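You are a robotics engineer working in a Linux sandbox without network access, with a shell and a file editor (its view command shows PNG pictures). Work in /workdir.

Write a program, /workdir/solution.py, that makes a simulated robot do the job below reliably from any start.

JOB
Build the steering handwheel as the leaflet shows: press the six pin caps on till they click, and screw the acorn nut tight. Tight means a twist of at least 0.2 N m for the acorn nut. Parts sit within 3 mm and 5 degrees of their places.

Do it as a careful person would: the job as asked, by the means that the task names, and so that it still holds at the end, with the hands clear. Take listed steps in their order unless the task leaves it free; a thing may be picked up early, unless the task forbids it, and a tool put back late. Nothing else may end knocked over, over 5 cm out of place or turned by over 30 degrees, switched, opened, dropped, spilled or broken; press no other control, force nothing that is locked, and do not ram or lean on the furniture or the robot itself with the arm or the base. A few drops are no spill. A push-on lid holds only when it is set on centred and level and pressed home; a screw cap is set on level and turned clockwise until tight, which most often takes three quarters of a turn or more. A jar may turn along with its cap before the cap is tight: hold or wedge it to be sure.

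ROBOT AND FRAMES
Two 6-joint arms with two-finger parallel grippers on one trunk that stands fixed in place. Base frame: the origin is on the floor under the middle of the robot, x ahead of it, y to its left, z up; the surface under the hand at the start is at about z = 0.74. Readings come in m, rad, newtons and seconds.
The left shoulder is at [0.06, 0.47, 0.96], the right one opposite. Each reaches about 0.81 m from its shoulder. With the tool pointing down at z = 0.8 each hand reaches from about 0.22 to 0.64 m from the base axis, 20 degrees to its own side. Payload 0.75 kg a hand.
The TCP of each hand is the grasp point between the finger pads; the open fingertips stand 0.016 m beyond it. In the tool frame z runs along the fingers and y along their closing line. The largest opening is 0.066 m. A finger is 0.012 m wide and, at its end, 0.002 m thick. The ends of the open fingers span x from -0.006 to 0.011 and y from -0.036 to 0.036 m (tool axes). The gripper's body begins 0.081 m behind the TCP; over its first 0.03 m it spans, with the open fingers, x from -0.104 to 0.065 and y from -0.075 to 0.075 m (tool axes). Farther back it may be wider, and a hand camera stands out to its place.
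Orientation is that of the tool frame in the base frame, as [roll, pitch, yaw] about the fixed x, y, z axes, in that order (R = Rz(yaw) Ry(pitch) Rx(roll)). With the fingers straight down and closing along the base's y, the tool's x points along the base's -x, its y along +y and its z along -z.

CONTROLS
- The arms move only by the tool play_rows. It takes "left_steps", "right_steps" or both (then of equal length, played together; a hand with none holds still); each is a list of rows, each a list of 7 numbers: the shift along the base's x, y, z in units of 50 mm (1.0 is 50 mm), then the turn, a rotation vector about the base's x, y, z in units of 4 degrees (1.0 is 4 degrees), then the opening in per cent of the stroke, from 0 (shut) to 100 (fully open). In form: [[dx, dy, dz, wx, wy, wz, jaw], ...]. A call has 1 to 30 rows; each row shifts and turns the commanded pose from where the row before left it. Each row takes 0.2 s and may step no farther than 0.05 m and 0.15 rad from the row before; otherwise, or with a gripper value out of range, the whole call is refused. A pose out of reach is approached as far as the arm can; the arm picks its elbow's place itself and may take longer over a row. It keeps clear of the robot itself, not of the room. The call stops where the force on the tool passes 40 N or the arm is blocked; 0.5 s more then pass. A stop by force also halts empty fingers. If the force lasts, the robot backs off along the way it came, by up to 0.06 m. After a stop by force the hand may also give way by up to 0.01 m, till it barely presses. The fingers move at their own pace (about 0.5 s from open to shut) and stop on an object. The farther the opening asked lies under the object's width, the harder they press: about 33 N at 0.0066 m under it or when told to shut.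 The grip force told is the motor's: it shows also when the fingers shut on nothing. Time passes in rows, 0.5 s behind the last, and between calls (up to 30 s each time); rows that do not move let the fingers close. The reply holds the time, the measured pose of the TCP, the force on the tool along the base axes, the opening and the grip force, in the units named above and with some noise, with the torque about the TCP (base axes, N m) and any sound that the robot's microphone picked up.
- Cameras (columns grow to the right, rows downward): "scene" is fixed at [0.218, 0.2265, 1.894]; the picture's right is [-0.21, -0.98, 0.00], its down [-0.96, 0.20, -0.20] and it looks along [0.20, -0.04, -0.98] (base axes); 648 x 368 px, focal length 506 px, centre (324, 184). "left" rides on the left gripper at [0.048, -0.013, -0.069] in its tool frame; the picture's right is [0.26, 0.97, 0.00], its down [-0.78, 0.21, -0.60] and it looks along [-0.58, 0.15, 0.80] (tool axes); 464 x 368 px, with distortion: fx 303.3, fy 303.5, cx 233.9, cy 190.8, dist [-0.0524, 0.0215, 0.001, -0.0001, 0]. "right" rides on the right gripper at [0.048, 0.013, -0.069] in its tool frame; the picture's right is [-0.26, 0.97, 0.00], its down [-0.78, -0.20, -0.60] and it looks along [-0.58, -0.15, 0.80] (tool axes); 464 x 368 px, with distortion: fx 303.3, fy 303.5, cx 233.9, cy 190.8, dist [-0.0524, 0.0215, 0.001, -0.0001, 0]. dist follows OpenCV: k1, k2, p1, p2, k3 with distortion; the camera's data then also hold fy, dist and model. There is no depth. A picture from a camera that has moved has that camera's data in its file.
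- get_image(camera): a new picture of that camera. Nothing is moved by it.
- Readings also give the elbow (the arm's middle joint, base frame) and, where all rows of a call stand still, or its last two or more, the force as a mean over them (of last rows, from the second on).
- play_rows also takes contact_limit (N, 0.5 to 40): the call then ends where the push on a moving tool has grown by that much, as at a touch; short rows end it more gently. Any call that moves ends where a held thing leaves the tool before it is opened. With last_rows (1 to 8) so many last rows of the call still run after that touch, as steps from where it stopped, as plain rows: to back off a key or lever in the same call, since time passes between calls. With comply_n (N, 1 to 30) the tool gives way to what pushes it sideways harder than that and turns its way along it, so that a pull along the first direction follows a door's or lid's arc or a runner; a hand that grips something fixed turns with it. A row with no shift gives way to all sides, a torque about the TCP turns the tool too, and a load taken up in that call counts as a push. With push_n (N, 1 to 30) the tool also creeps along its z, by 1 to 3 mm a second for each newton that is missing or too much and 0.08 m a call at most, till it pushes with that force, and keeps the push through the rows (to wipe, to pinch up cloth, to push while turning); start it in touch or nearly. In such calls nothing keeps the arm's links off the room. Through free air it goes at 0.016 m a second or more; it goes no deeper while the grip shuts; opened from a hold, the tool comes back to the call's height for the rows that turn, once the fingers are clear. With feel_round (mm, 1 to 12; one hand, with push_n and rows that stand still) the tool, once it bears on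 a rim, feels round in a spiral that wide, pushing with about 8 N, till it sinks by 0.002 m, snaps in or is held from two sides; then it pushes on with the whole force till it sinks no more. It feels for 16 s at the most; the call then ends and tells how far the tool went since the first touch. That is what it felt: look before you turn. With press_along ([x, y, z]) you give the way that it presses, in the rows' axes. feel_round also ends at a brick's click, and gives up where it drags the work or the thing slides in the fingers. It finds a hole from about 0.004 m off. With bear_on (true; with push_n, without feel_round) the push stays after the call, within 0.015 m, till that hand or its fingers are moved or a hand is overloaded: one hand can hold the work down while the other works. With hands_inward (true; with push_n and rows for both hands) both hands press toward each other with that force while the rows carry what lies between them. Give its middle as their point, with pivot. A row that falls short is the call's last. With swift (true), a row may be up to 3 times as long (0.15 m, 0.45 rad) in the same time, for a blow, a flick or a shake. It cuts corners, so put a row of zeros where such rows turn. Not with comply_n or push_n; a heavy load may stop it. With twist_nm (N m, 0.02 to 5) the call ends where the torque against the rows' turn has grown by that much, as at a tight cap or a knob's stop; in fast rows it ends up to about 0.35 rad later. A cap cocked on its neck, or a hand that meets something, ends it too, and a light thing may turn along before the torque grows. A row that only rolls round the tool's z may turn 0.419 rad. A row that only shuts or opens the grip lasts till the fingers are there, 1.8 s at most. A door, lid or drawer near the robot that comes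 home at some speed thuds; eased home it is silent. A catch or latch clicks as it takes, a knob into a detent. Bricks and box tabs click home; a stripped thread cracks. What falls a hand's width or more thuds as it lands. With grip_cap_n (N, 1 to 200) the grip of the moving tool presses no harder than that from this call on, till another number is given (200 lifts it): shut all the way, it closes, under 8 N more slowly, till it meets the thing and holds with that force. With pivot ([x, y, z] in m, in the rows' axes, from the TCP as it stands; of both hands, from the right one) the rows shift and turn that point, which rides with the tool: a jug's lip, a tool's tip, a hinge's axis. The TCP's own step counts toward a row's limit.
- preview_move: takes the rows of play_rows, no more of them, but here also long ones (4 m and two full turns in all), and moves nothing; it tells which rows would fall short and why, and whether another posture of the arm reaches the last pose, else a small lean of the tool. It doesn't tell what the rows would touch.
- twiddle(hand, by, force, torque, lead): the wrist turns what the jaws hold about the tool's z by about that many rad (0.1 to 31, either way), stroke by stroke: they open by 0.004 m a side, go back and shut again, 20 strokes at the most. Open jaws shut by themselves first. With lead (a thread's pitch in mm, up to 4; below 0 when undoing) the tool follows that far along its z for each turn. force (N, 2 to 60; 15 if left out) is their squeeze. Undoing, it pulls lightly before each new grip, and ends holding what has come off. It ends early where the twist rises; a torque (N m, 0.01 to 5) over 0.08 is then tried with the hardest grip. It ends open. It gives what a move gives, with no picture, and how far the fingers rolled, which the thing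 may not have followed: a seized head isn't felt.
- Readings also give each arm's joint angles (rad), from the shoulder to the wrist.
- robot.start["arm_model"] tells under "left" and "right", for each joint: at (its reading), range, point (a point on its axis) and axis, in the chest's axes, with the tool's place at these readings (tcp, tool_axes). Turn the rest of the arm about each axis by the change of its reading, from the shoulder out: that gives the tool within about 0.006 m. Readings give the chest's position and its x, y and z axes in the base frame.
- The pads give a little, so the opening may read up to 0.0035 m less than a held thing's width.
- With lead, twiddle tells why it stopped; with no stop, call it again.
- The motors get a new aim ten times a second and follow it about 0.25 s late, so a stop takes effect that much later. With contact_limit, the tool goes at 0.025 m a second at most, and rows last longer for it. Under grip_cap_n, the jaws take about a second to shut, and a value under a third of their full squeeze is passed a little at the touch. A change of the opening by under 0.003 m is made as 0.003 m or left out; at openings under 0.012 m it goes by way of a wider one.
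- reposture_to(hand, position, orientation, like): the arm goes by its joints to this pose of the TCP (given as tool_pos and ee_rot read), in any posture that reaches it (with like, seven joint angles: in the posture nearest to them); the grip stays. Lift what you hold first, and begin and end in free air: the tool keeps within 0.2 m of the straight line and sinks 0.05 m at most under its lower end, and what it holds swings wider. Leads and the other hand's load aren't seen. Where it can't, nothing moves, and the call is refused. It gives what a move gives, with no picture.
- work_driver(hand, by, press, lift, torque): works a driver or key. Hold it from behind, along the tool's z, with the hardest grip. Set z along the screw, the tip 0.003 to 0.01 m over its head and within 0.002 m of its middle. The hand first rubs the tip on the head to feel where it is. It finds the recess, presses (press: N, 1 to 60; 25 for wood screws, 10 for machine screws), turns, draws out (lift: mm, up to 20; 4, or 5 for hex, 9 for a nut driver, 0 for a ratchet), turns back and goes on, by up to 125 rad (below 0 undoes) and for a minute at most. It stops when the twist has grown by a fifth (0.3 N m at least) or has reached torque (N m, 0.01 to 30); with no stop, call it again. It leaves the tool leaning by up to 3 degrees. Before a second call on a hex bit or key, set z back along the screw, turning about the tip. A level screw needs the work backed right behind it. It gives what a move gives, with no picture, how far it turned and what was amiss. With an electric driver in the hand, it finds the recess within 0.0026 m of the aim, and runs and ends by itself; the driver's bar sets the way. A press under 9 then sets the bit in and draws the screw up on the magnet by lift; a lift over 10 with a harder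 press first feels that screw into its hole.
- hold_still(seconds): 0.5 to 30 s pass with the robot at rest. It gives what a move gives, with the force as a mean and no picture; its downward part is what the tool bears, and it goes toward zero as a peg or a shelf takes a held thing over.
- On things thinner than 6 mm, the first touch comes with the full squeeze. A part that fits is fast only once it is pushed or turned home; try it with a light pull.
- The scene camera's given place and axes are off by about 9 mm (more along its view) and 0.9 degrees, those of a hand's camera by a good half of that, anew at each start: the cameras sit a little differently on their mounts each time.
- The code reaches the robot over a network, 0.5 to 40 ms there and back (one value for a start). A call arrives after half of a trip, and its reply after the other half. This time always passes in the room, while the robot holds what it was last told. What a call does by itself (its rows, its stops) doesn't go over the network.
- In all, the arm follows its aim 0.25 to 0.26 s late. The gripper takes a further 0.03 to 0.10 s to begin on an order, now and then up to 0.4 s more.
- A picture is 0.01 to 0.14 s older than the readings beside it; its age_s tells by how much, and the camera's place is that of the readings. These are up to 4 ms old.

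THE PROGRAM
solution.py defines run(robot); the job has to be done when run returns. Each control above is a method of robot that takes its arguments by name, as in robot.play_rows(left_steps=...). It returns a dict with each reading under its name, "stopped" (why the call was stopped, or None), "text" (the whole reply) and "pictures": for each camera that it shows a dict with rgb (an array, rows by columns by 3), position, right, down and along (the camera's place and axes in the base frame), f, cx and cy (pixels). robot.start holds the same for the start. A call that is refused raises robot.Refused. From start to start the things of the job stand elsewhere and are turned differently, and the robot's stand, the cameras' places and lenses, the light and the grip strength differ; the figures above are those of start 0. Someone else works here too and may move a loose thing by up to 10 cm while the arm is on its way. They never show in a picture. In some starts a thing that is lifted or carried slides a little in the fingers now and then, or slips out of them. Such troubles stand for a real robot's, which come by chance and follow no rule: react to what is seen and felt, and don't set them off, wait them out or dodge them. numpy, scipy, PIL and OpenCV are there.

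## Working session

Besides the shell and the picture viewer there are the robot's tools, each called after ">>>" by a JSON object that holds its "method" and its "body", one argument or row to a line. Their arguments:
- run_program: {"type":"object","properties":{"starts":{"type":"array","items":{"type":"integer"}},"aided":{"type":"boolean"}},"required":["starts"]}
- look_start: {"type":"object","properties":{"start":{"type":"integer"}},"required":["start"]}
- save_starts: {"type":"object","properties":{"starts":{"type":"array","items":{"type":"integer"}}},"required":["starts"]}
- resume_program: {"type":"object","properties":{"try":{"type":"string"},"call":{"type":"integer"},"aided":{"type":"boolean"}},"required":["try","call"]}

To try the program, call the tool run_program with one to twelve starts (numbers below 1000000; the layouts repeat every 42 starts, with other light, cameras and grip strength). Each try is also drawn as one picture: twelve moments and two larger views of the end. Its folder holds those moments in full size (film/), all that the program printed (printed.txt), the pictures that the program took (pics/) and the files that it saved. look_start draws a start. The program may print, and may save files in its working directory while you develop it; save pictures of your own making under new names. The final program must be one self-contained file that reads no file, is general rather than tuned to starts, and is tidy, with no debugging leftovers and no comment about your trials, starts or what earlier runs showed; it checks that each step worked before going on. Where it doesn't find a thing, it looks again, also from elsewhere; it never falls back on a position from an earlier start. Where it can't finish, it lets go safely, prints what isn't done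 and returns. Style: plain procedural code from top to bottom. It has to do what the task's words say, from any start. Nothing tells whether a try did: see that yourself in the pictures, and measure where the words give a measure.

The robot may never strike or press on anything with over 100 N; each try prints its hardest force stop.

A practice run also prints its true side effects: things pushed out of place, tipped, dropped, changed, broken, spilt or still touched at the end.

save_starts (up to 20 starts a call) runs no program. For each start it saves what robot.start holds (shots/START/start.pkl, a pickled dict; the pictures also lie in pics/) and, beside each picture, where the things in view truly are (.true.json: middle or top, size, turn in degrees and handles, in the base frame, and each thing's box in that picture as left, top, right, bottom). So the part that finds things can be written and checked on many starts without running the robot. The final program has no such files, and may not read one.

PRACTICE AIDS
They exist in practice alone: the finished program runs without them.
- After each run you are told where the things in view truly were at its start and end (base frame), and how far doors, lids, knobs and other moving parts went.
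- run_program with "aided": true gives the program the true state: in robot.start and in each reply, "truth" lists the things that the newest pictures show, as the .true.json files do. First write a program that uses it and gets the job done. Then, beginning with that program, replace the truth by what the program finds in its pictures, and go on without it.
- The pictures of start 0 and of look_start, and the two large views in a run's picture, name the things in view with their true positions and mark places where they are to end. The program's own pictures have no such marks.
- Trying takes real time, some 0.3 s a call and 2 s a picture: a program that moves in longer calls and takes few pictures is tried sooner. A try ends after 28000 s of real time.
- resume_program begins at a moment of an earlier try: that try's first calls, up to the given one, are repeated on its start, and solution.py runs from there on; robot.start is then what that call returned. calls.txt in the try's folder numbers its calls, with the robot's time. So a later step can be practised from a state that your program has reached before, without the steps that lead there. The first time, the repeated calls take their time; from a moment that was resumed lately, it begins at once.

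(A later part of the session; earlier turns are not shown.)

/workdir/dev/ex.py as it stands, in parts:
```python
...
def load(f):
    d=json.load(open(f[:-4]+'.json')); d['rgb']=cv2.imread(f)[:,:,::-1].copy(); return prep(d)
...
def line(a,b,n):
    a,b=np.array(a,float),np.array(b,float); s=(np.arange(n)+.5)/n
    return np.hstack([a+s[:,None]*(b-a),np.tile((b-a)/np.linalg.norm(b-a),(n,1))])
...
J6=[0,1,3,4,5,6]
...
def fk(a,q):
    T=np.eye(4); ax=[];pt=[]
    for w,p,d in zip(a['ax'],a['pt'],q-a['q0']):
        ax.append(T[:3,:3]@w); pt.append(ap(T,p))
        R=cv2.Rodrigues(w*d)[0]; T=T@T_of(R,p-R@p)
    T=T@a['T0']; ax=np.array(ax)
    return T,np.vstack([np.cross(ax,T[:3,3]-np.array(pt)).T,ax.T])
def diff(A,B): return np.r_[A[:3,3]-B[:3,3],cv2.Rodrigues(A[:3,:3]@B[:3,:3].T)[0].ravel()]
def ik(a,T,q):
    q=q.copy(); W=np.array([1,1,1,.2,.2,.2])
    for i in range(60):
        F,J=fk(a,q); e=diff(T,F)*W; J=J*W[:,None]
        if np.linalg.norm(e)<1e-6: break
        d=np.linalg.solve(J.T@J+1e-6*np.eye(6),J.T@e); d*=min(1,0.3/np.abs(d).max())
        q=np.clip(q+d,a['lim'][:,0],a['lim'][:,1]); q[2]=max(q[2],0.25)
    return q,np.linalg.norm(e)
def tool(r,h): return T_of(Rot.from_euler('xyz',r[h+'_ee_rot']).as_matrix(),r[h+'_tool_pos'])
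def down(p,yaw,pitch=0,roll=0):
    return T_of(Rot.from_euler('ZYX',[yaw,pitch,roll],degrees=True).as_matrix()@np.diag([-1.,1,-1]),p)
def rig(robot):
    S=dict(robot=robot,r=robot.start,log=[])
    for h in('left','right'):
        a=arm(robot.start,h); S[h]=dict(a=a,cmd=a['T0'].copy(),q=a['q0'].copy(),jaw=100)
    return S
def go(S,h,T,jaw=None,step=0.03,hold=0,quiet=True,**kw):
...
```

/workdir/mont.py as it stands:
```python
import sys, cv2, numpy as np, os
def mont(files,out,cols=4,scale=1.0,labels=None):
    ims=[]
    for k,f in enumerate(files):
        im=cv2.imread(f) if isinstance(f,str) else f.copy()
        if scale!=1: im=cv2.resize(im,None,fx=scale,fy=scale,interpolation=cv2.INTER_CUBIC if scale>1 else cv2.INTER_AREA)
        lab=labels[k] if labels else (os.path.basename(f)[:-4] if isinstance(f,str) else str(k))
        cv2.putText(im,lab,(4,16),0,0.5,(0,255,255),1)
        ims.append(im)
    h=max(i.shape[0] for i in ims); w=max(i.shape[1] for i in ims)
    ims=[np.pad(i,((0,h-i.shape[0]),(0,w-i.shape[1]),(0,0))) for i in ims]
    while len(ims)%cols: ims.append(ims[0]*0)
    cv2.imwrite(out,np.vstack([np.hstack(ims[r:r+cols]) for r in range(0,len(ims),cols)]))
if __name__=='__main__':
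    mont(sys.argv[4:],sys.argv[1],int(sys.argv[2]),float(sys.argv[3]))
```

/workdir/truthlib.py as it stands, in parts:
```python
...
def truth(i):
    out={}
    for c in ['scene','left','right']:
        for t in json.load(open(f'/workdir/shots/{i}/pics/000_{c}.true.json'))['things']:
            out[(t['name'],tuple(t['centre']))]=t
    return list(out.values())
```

```bash
cd /workdir; cat > solution.py <<'E'
import sys; sys.path.insert(0,'/workdir/dev')
from ex import *
np.set_printoptions(suppress=True,linewidth=200,precision=2)
def run(robot):
    S=rig(robot); h='right'; A=S[h]; a=A['a']; L=[]
    go(S,'left',down([0.3,0.4,1.0],0))
    for P in ([0.42,-0.12,0.85],[0.47,-0.05,0.85]):
        T0=down(P,30); go(S,h,T0,hold=3)
        q0,_=ik(a,T0,A['q'])
        def rec(tag,qc):
            r=S['r']; L.append((tag,qc.copy(),np.array(r[h+'_joint angles'])[J6],tool(r,h),r['time'],r[h+'_ft_force']))
        for j in range(6):
            for d in list(np.arange(0.5,3.1,0.5))+list(np.arange(2.5,-3.1,-0.5))+list(np.arange(-2.5,0.1,0.5)):
                q=q0.copy(); q[j]+=np.radians(d); go(S,h,fk(a,q)[0]); rec(('sweep',j),q)
        for k in range(6):
            go(S,h,A['cmd'],hold=9); rec(('wait',0),q0)
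    pickle.dump(dict(L=L,start=robot.start),open('log.pkl','wb'))
E
cat > dev/plt.py <<'E'
import numpy as np, cv2
def plot(series,w=320,h=240,title='',xr=None,yr=None):
    im=np.full((h,w,3),255,np.uint8)
    X=np.concatenate([np.asarray(s[0],float) for s in series]);Y=np.concatenate([np.asarray(s[1],float) for s in series])
    x0,x1=xr or (X.min(),X.max());y0,y1=yr or (Y.min(),Y.max())
    f=lambda x,y:np.c_[10+(np.asarray(x)-x0)/(x1-x0+1e-12)*(w-20),h-10-(np.asarray(y)-y0)/(y1-y0+1e-12)*(h-40)].astype(np.int32)
    cv2.polylines(im,[f([x0,x1],[0,0])],False,(200,200,200)); cv2.polylines(im,[f([0,0],[y0,y1])],False,(200,200,200))
    for s,c in zip(series,[(200,0,0),(0,0,200),(0,150,0),(0,0,0),(200,0,200),(0,150,200)]*3):
        p=f(s[0],s[1]); cv2.polylines(im,[p],False,c)
        for u in p: cv2.circle(im,tuple(u),2,c,-1)
    cv2.putText(im,f'{title} x[{x0:.3g},{x1:.3g}] y[{y0:.3g},{y1:.3g}]',(3,14),0,0.42,(0,0,0))
    return im
E
```

```text
(no output)
```

>>> {"method": "run_program", "body": {
  "starts": [1]
}}

```text
start 1: the program ran to its end; ended at 248 s after 303 calls; force stops 0; side effects: none; picture: runs/006_start1/film.png
truly, at the start (base frame, m): wheel frame middle [0.475, -0.08, 0.767], turned -90.0 degrees; wheel spoke middle [0.385, -0.423, 0.749], turned -89.0 degrees; wheel spoke middle [0.301, -0.405, 0.749], turned 82.0 degrees; wheel spoke middle [0.42, -0.446, 0.749], turned -90.0 degrees; wheel spoke middle [0.48, -0.377, 0.749], turned -88.0 degrees; wheel spoke middle [0.537, -0.372, 0.749], turned -92.0 degrees; wheel spoke middle [0.593, -0.418, 0.749], turned -81.0 degrees; face ring middle [0.496, 0.237, 0.758], turned -89.0 degrees; hub plate middle [0.322, -0.262, 0.748], turned -91.0 degrees; pin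 cap middle [0.464, 0.082, 0.748], turned 47.0 degrees; pin cap middle [0.453, 0.439, 0.748], turned -80.0 degrees; pin cap middle [0.327, 0.333, 0.748], turned -135.0 degrees; pin cap middle [0.322, 0.438, 0.748], turned 44.0 degrees; pin cap middle [0.323, 0.214, 0.748], turned 68.0 degrees; pin cap middle [0.307, -0.047, 0.748], turned -30.0 degrees; acorn nut middle [0.315, 0.066, 0.753], turned -111.0 degrees
truly, at the end (base frame, m): wheel frame middle [0.475, -0.08, 0.767], turned -90.0 degrees; wheel spoke middle [0.385, -0.423, 0.749], turned -89.0 degrees; wheel spoke middle [0.301, -0.405, 0.749], turned 82.0 degrees; wheel spoke middle [0.42, -0.446, 0.749], turned -90.0 degrees; wheel spoke middle [0.48, -0.377, 0.749], turned -88.0 degrees; wheel spoke middle [0.537, -0.372, 0.749], turned -92.0 degrees; wheel spoke middle [0.593, -0.418, 0.749], turned -81.0 degrees; face ring middle [0.496, 0.237, 0.758], turned -89.0 degrees; hub plate middle [0.322, -0.262, 0.748], turned -91.0 degrees; pin cap middle [0.464, 0.082, 0.748], turned 47.0 degrees; pin cap middle [0.453, 0.439, 0.748], turned -80.0 degrees; pin cap middle [0.327, 0.333, 0.748], turned -135.0 degrees; pin cap middle [0.322, 0.438, 0.748], turned 44.0 degrees; pin cap middle [0.323, 0.214, 0.748], turned 68.0 degrees; pin cap middle [0.307, -0.047, 0.748], turned -30.0 degrees; acorn nut middle [0.315, 0.066, 0.753], turned -111.0 degrees
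```

```bash
cd /workdir/dev; cat > t7.py <<'E'
from ex import *
from plt import plot
import glob
np.set_printoptions(suppress=True,linewidth=200,precision=2)
D=pickle.load(open(sorted(glob.glob('../runs/*_start1'))[-1]+'/log.pkl','rb')); L=D['L']; n=len(L)//2
rows=[]
for part in (L[:n],L[n:]):
    ims=[]
    for j in range(6):
        s=[l for l in part if l[0]==('sweep',j)]; qc=np.degrees([l[1] for l in s]); q=np.degrees([l[2] for l in s]); c=qc[-1]
        ims.append(plot([(qc[:,j]-c[j],q[:,k]-c[k]) for k in [j]+[k for k in range(6) if k!=j]],title=f'j{j}',yr=(-3.5,3.5),h=320))
    rows.append(np.hstack(ims))
    for l in part:
        if l[0][0]=='wait': print(l[4],np.degrees(l[2]-l[1]),l[3][:3,3]*1e3)
cv2.imwrite('../tmp/a.png',np.vstack(rows))
E
python3 t7.py
```

```text
112.7 [-0.19 -0.04  0.99  0.56 -0.63 -0.33] [ 417.4 -121.6  845.6]
115.2 [-0.19 -0.04  0.99  0.56 -0.63 -0.33] [ 417.4 -121.7  845.6]
117.8 [-0.19 -0.04  0.99  0.56 -0.63 -0.33] [ 417.3 -121.8  845.6]
120.3 [-0.19 -0.04  0.99  0.56 -0.57 -0.33] [ 417.3 -121.9  845.6]
122.8 [-0.19 -0.04  1.05  0.56 -0.57 -0.33] [ 417.2 -122.   845.6]
125.3 [-0.19 -0.04  1.05  0.56 -0.57 -0.33] [ 417.2 -122.   845.7]
235.1 [-0.19 -0.18  2.54  0.5  -1.47 -0.35] [466.9 -53.1 838.4]
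237.6 [-0.19 -0.18  2.54  0.5  -1.47 -0.35] [467.  -53.  838.7]
240.1 [-0.19 -0.29  2.54  0.5  -1.47 -0.35] [466.8 -52.9 839. ]
242.7 [-0.19 -0.29  2.54  0.5  -1.47 -0.35] [466.8 -52.8 839.2]
245.2 [-0.19 -0.29  2.54  0.5  -1.47 -0.35] [466.9 -52.8 839.4]
247.7 [-0.19 -0.29  2.65  0.5  -1.47 -0.35] [467.2 -53.  839.4]
```

View /workdir/tmp/a.png

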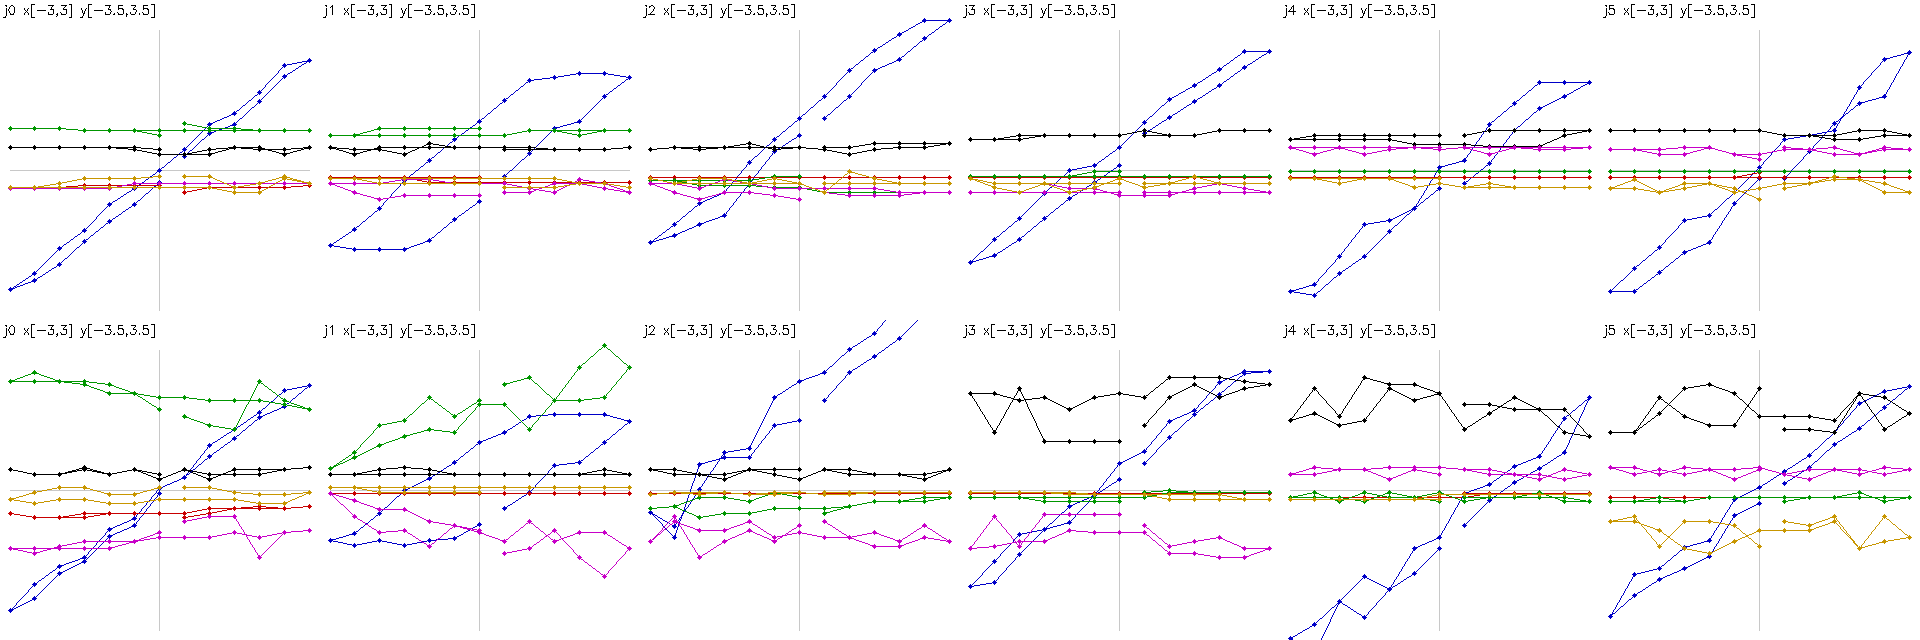

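```bash
cd /workdir; cat > solution.py <<'E'
import sys; sys.path.insert(0,'/workdir/dev')
from ex import *
np.set_printoptions(suppress=True,linewidth=200,precision=2)
def run(robot):
    S=rig(robot); h='right'; A=S[h]; a=A['a']; L=[]
    go(S,'left',down([0.3,0.4,1.0],0))
    T0=down([0.42,-0.12,0.85],30); go(S,h,T0,hold=3)
    def rec(tag):
        r=S['r']; e=diff(tool(r,h),T0); L.append((tag,np.r_[e[:3]*1e3,np.degrees(e[3:])],np.degrees(r[h+'_joint angles'])[J6]))
    def at(v):
        T=T0.copy(); T[:3,3]+=np.array(v)*1e-3; return T
    for k in range(30): go(S,h,at([0,0.2*k,0])); rec('tiny')
    for k in range(10): go(S,h,at([0,10,0])); go(S,h,at([0,0,0])); rec('rep')
    for k in range(10): go(S,h,at([0,10,0])); go(S,h,at([0,0,0]),hold=3); rec('rephold')
    for k in range(10): go(S,h,at([0,0,25])); go(S,h,at([0,0,0]),step=0.003); rec('repslow')
    for k in range(10): go(S,h,at([0,0,25])); go(S,h,at([0,0,0]),contact_limit=10); rec('repcl')
    for k in range(10): go(S,h,at([0,0,(k%2)*0.001])); rec('micro')
    pickle.dump(dict(L=L,start=robot.start),open('log.pkl','wb'))
E
```

```text
(no output)
```

>>> {"method": "run_program", "body": {
  "starts": [1],
  "aided": true
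}}

```text
start 1: the program ran to its end; ended at 122 s after 122 calls; force stops 0; side effects: none; picture: runs/007_start1/film.png
truly, at the start (base frame, m): wheel frame middle [0.475, -0.08, 0.767], turned -90.0 degrees; wheel spoke middle [0.385, -0.423, 0.749], turned -89.0 degrees; wheel spoke middle [0.301, -0.405, 0.749], turned 82.0 degrees; wheel spoke middle [0.42, -0.446, 0.749], turned -90.0 degrees; wheel spoke middle [0.48, -0.377, 0.749], turned -88.0 degrees; wheel spoke middle [0.537, -0.372, 0.749], turned -92.0 degrees; wheel spoke middle [0.593, -0.418, 0.749], turned -81.0 degrees; face ring middle [0.496, 0.237, 0.758], turned -89.0 degrees; hub plate middle [0.322, -0.262, 0.748], turned -91.0 degrees; pin cap middle [0.464, 0.082, 0.748], turned 47.0 degrees; pin cap middle [0.453, 0.439, 0.748], turned -80.0 degrees; pin cap middle [0.327, 0.333, 0.748], turned -135.0 degrees; pin cap middle [0.322, 0.438, 0.748], turned 44.0 degrees; pin cap middle [0.323, 0.214, 0.748], turned 68.0 degrees; pin cap middle [0.307, -0.047, 0.748], turned -30.0 degrees; acorn nut middle [0.315, 0.066, 0.753], turned -111.0 degrees
truly, at the end (base frame, m): wheel frame middle [0.475, -0.08, 0.767], turned -90.0 degrees; wheel spoke middle [0.385, -0.423, 0.749], turned -89.0 degrees; wheel spoke middle [0.301, -0.405, 0.749], turned 82.0 degrees; wheel spoke middle [0.42, -0.446, 0.749], turned -90.0 degrees; wheel spoke middle [0.48, -0.377, 0.749], turned -88.0 degrees; wheel spoke middle [0.537, -0.372, 0.749], turned -92.0 degrees; wheel spoke middle [0.593, -0.418, 0.749], turned -81.0 degrees; face ring middle [0.496, 0.237, 0.758], turned -89.0 degrees; hub plate middle [0.322, -0.262, 0.748], turned -91.0 degrees; pin cap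 middle [0.464, 0.082, 0.748], turned 47.0 degrees; pin cap middle [0.453, 0.439, 0.748], turned -80.0 degrees; pin cap middle [0.327, 0.333, 0.748], turned -135.0 degrees; pin cap middle [0.322, 0.438, 0.748], turned 44.0 degrees; pin cap middle [0.323, 0.214, 0.748], turned 68.0 degrees; pin cap middle [0.307, -0.047, 0.748], turned -30.0 degrees; acorn nut middle [0.315, 0.066, 0.753], turned -111.0 degrees
```

```bash
cd /workdir/dev; cat > t7.py <<'E'
from ex import *
from plt import plot
import glob
np.set_printoptions(suppress=True,linewidth=200,precision=2)
D=pickle.load(open(sorted(glob.glob('../runs/*_start1'))[-1]+'/log.pkl','rb')); L=D['L']
rows=[[],[],[]]
for tag in ['tiny','rep','rephold','repslow','repcl','micro']:
    e=np.array([l[1] for l in L if l[0]==tag]); q=np.array([l[2] for l in L if l[0]==tag]); x=np.arange(len(e))
    rows[0].append(plot([(x,e[:,k]-e[0,k]) for k in range(3)],title=tag))
    rows[1].append(plot([(x,q[:,k]-q[0,k]) for k in range(6)],title=tag))
    print(tag,e.mean(0),e.std(0))
cv2.imwrite('../tmp/a.png',np.vstack([np.hstack(r) for r in rows[:2]]))
E
python3 t7.py
```

```text
tiny [-2.1  -0.76 -1.02  0.22  0.26 -0.26] [0.57 1.83 0.25 0.05 0.09 0.11]
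rep [-3.77 -1.9  -9.48 -0.38  1.12 -0.01] [0.57 0.62 0.67 0.08 0.09 0.06]
rephold [-4.25 -1.96 -9.98 -0.34  1.17  0.01] [0.74 0.49 1.01 0.08 0.08 0.03]
repslow [-1.5  -0.3   1.26  0.58  0.22  0.01] [0.24 0.33 0.68 0.03 0.03 0.03]
repcl [-1.09 -0.37  0.18  0.61  0.23 -0.01] [0.48 0.5  0.52 0.06 0.05 0.03]
micro [-2.   -1.03 -1.66  0.5   0.34 -0.03] [0.21 0.21 0.42 0.03 0.05 0.05]
```

View /workdir/tmp/a.png

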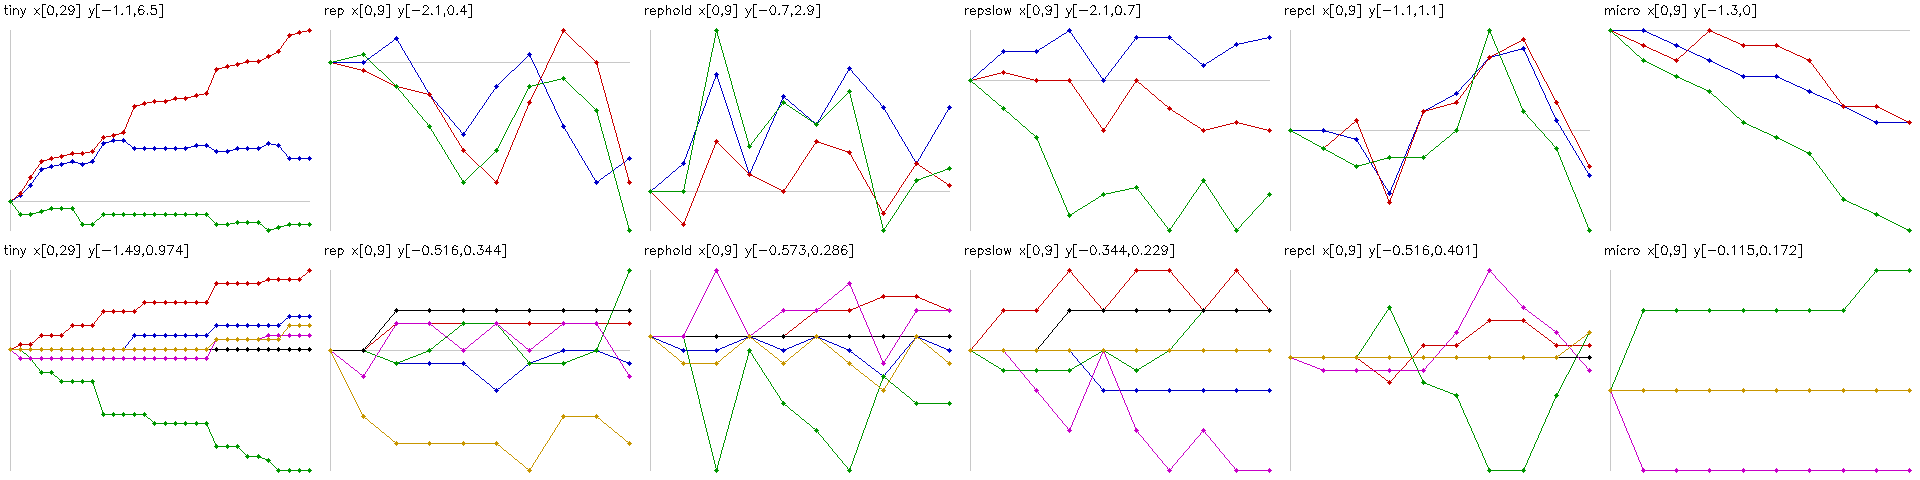

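```bash
cd /workdir/dev; cat > t8.py <<'E'
from ex import *
import sys; sys.path.insert(0,'..')
from mont import mont
P='../runs/004_start0/pics/'
a=cv2.imread(P+'006_right.png')[10:135,10:450]
a=cv2.resize(a,None,fx=4,fy=4,interpolation=cv2.INTER_CUBIC)
z=lambda f,x,y,r,n=440:cv2.resize(cv2.imread(f)[max(0,y-r):y+r,max(0,x-r):x+r],(n,n),interpolation=cv2.INTER_CUBIC)
D=pickle.load(open(f'../runs/005_start8/log.pkl','rb')); e=[e for e in D['log'] if e['cam']=='left'][6]; cv2.imwrite('../tmp/n.png',e['pic']['rgb'][:,:,::-1])
b=np.hstack([z(P+'038_left.png',229,148,35),z(P+'038_left.png',176,262,50),z(P+'045_left.png',134,276,35),z('../tmp/n.png',45,66,45)])
c=np.hstack([z(P+'009_right.png',255,120,100),z(P+'015_right.png',272,295,60),z(P+'042_left.png',280,100,70),z(P+'013_right.png',228,143,70)])
cv2.imwrite('../tmp/a.png',np.vstack([a,b,c]))
E
python3 t8.py
```

```text
(no output)
```

View /workdir/tmp/a.png

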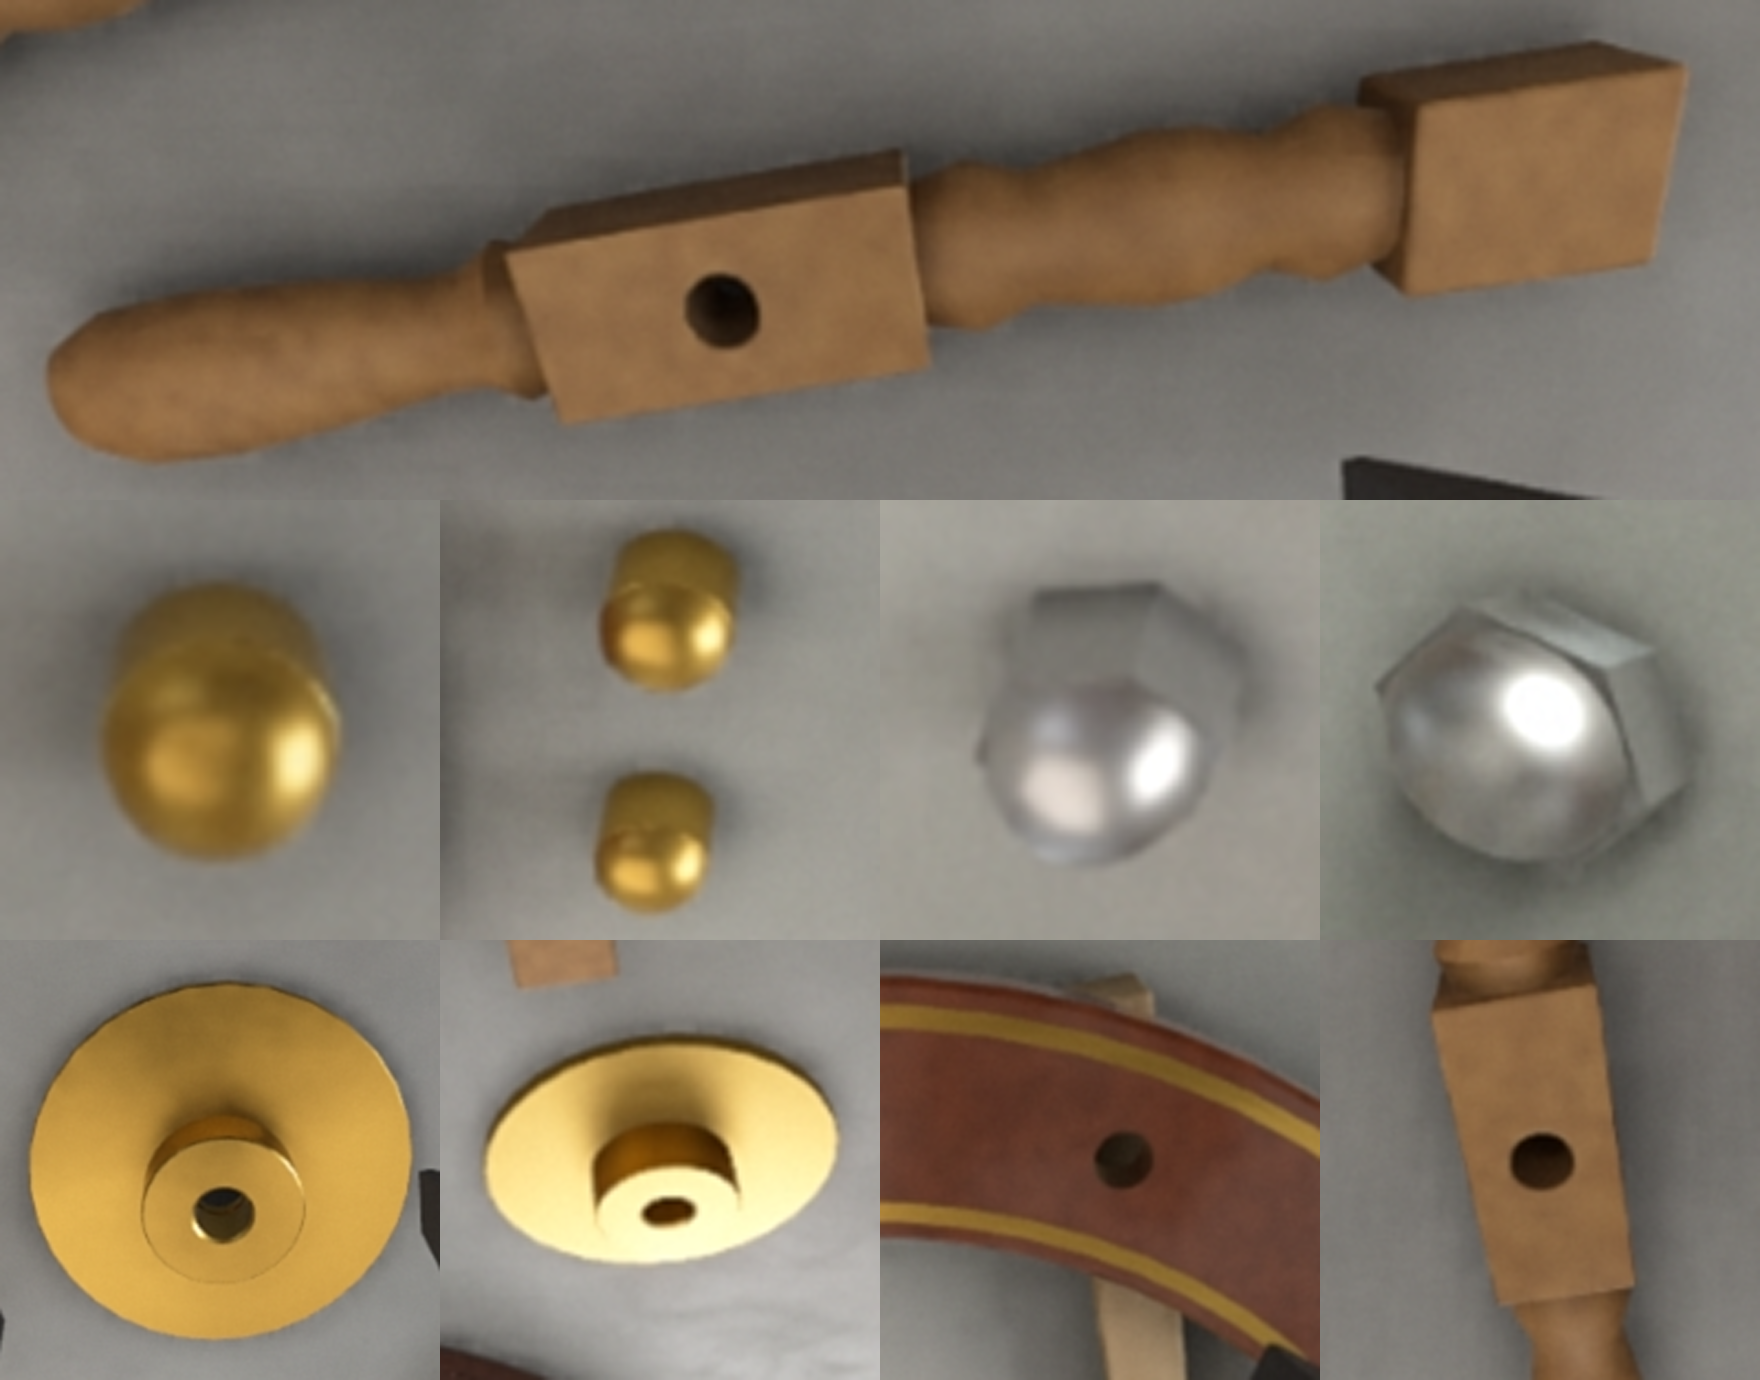

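```bash
cd /workdir/dev; cat > t9.py <<'E'
from ex import *
import sys; sys.path.insert(0,'..')
from mont import mont
ims=[];lab=[]
for i in range(42):
    h='left' if i%2 else 'right'
    ims.append(cv2.imread(f'../shots/{i}/pics/000_{h}.png')); lab.append(str(i))
mont(ims,'../tmp/a.png',7,0.6,lab)
E
python3 t9.py
```

```text
(no output)
```

View /workdir/tmp/a.png

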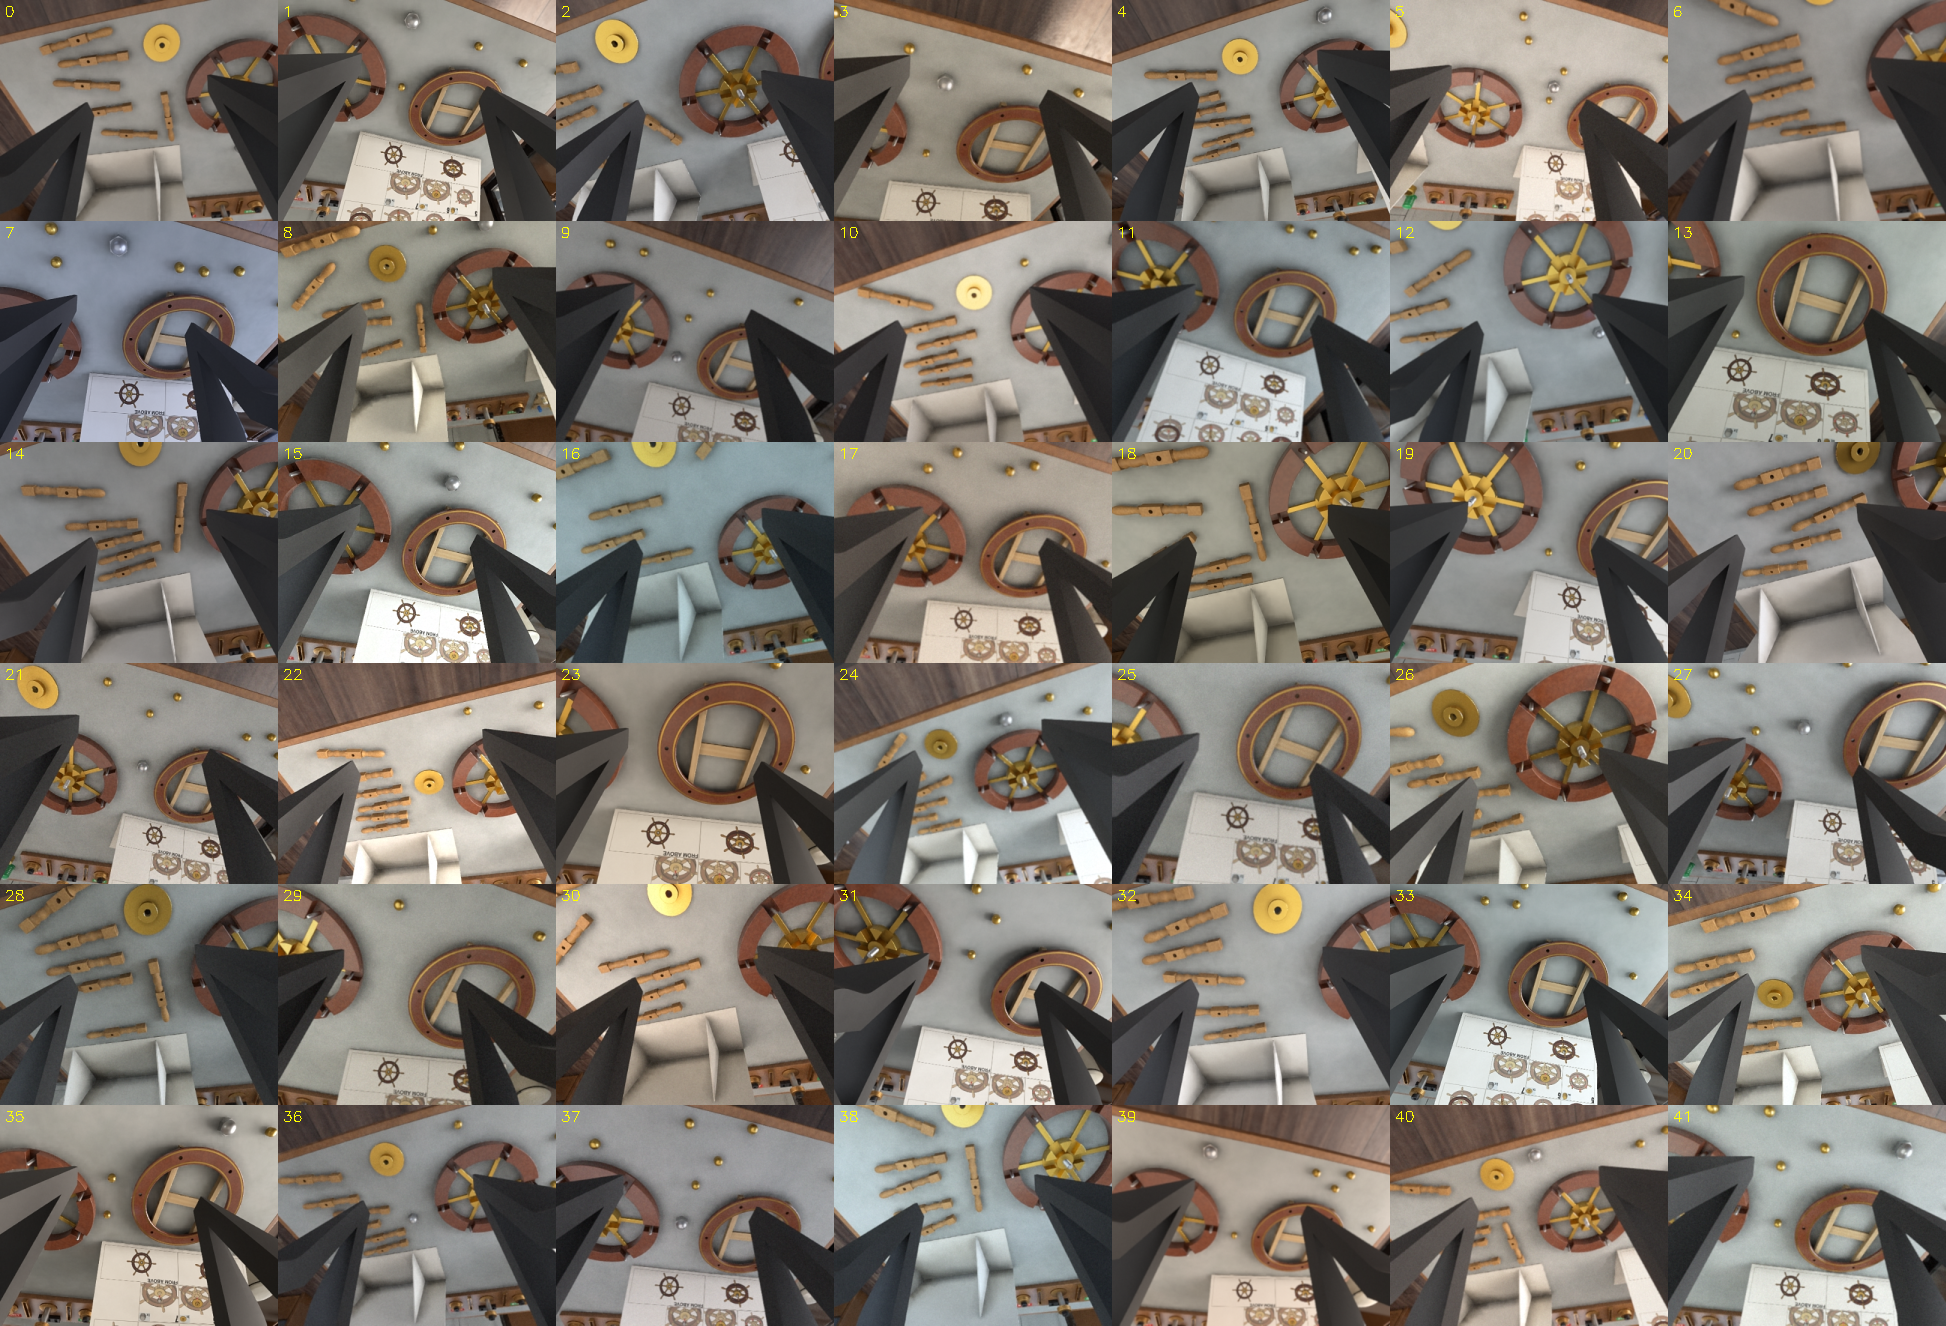

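```bash
cd /workdir
cd dev; cat > t10.py <<'E'
from ex import *
import sys; sys.path.insert(0,'..')
from mont import mont
def wb(rgb):
    im=cv2.GaussianBlur(rgb.astype(np.float32),(0,0),1.0); L=np.log(im+4)
    c=np.dstack([L[...,0]-L[...,1],L[...,1]-L[...,2]]); y=im.mean(2)
    ok=(y>85)&(im.max(2)<245)&(np.abs(c).max(2)<0.25)
    g=np.median(c[ok],0)
    return c-g,y/np.median(y[ok]),g
H=0;ims=[]
for i in range(42):
  for h in('left','right'):
    rgb=cv2.imread(f'../shots/{i}/pics/000_{h}.png')[:,:,::-1]
    c,y,g=wb(rgb); k=(y>0.3); k[220:]=False
    Hh=np.histogram2d(c[...,1][k],c[...,0][k],bins=(220,130),range=((-.2,2),(-.2,1.1)))[0]; H=H+Hh
    if i in(7,16,22,26,38,17) and h=='right': ims.append(cv2.applyColorMap((np.log1p(Hh)/np.log1p(200)*255).clip(0,255).astype(np.uint8),cv2.COLORMAP_JET)[::-1])
ims=[cv2.applyColorMap((np.log1p(H)/np.log1p(8000)*255).clip(0,255).astype(np.uint8),cv2.COLORMAP_JET)[::-1]]+ims
ims=[cv2.resize(i,None,fx=2,fy=2,interpolation=cv2.INTER_NEAREST) for i in ims]
for im in ims:
    for x in range(0,260,40): cv2.line(im,(x,0),(x,440),(255,255,255),1)
    for x in range(0,440,40): cv2.line(im,(0,x),(260,x),(255,255,255),1)
mont(ims,'../tmp/a.png',7)
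E
python3 t10.py
```

```text
(no output)
```

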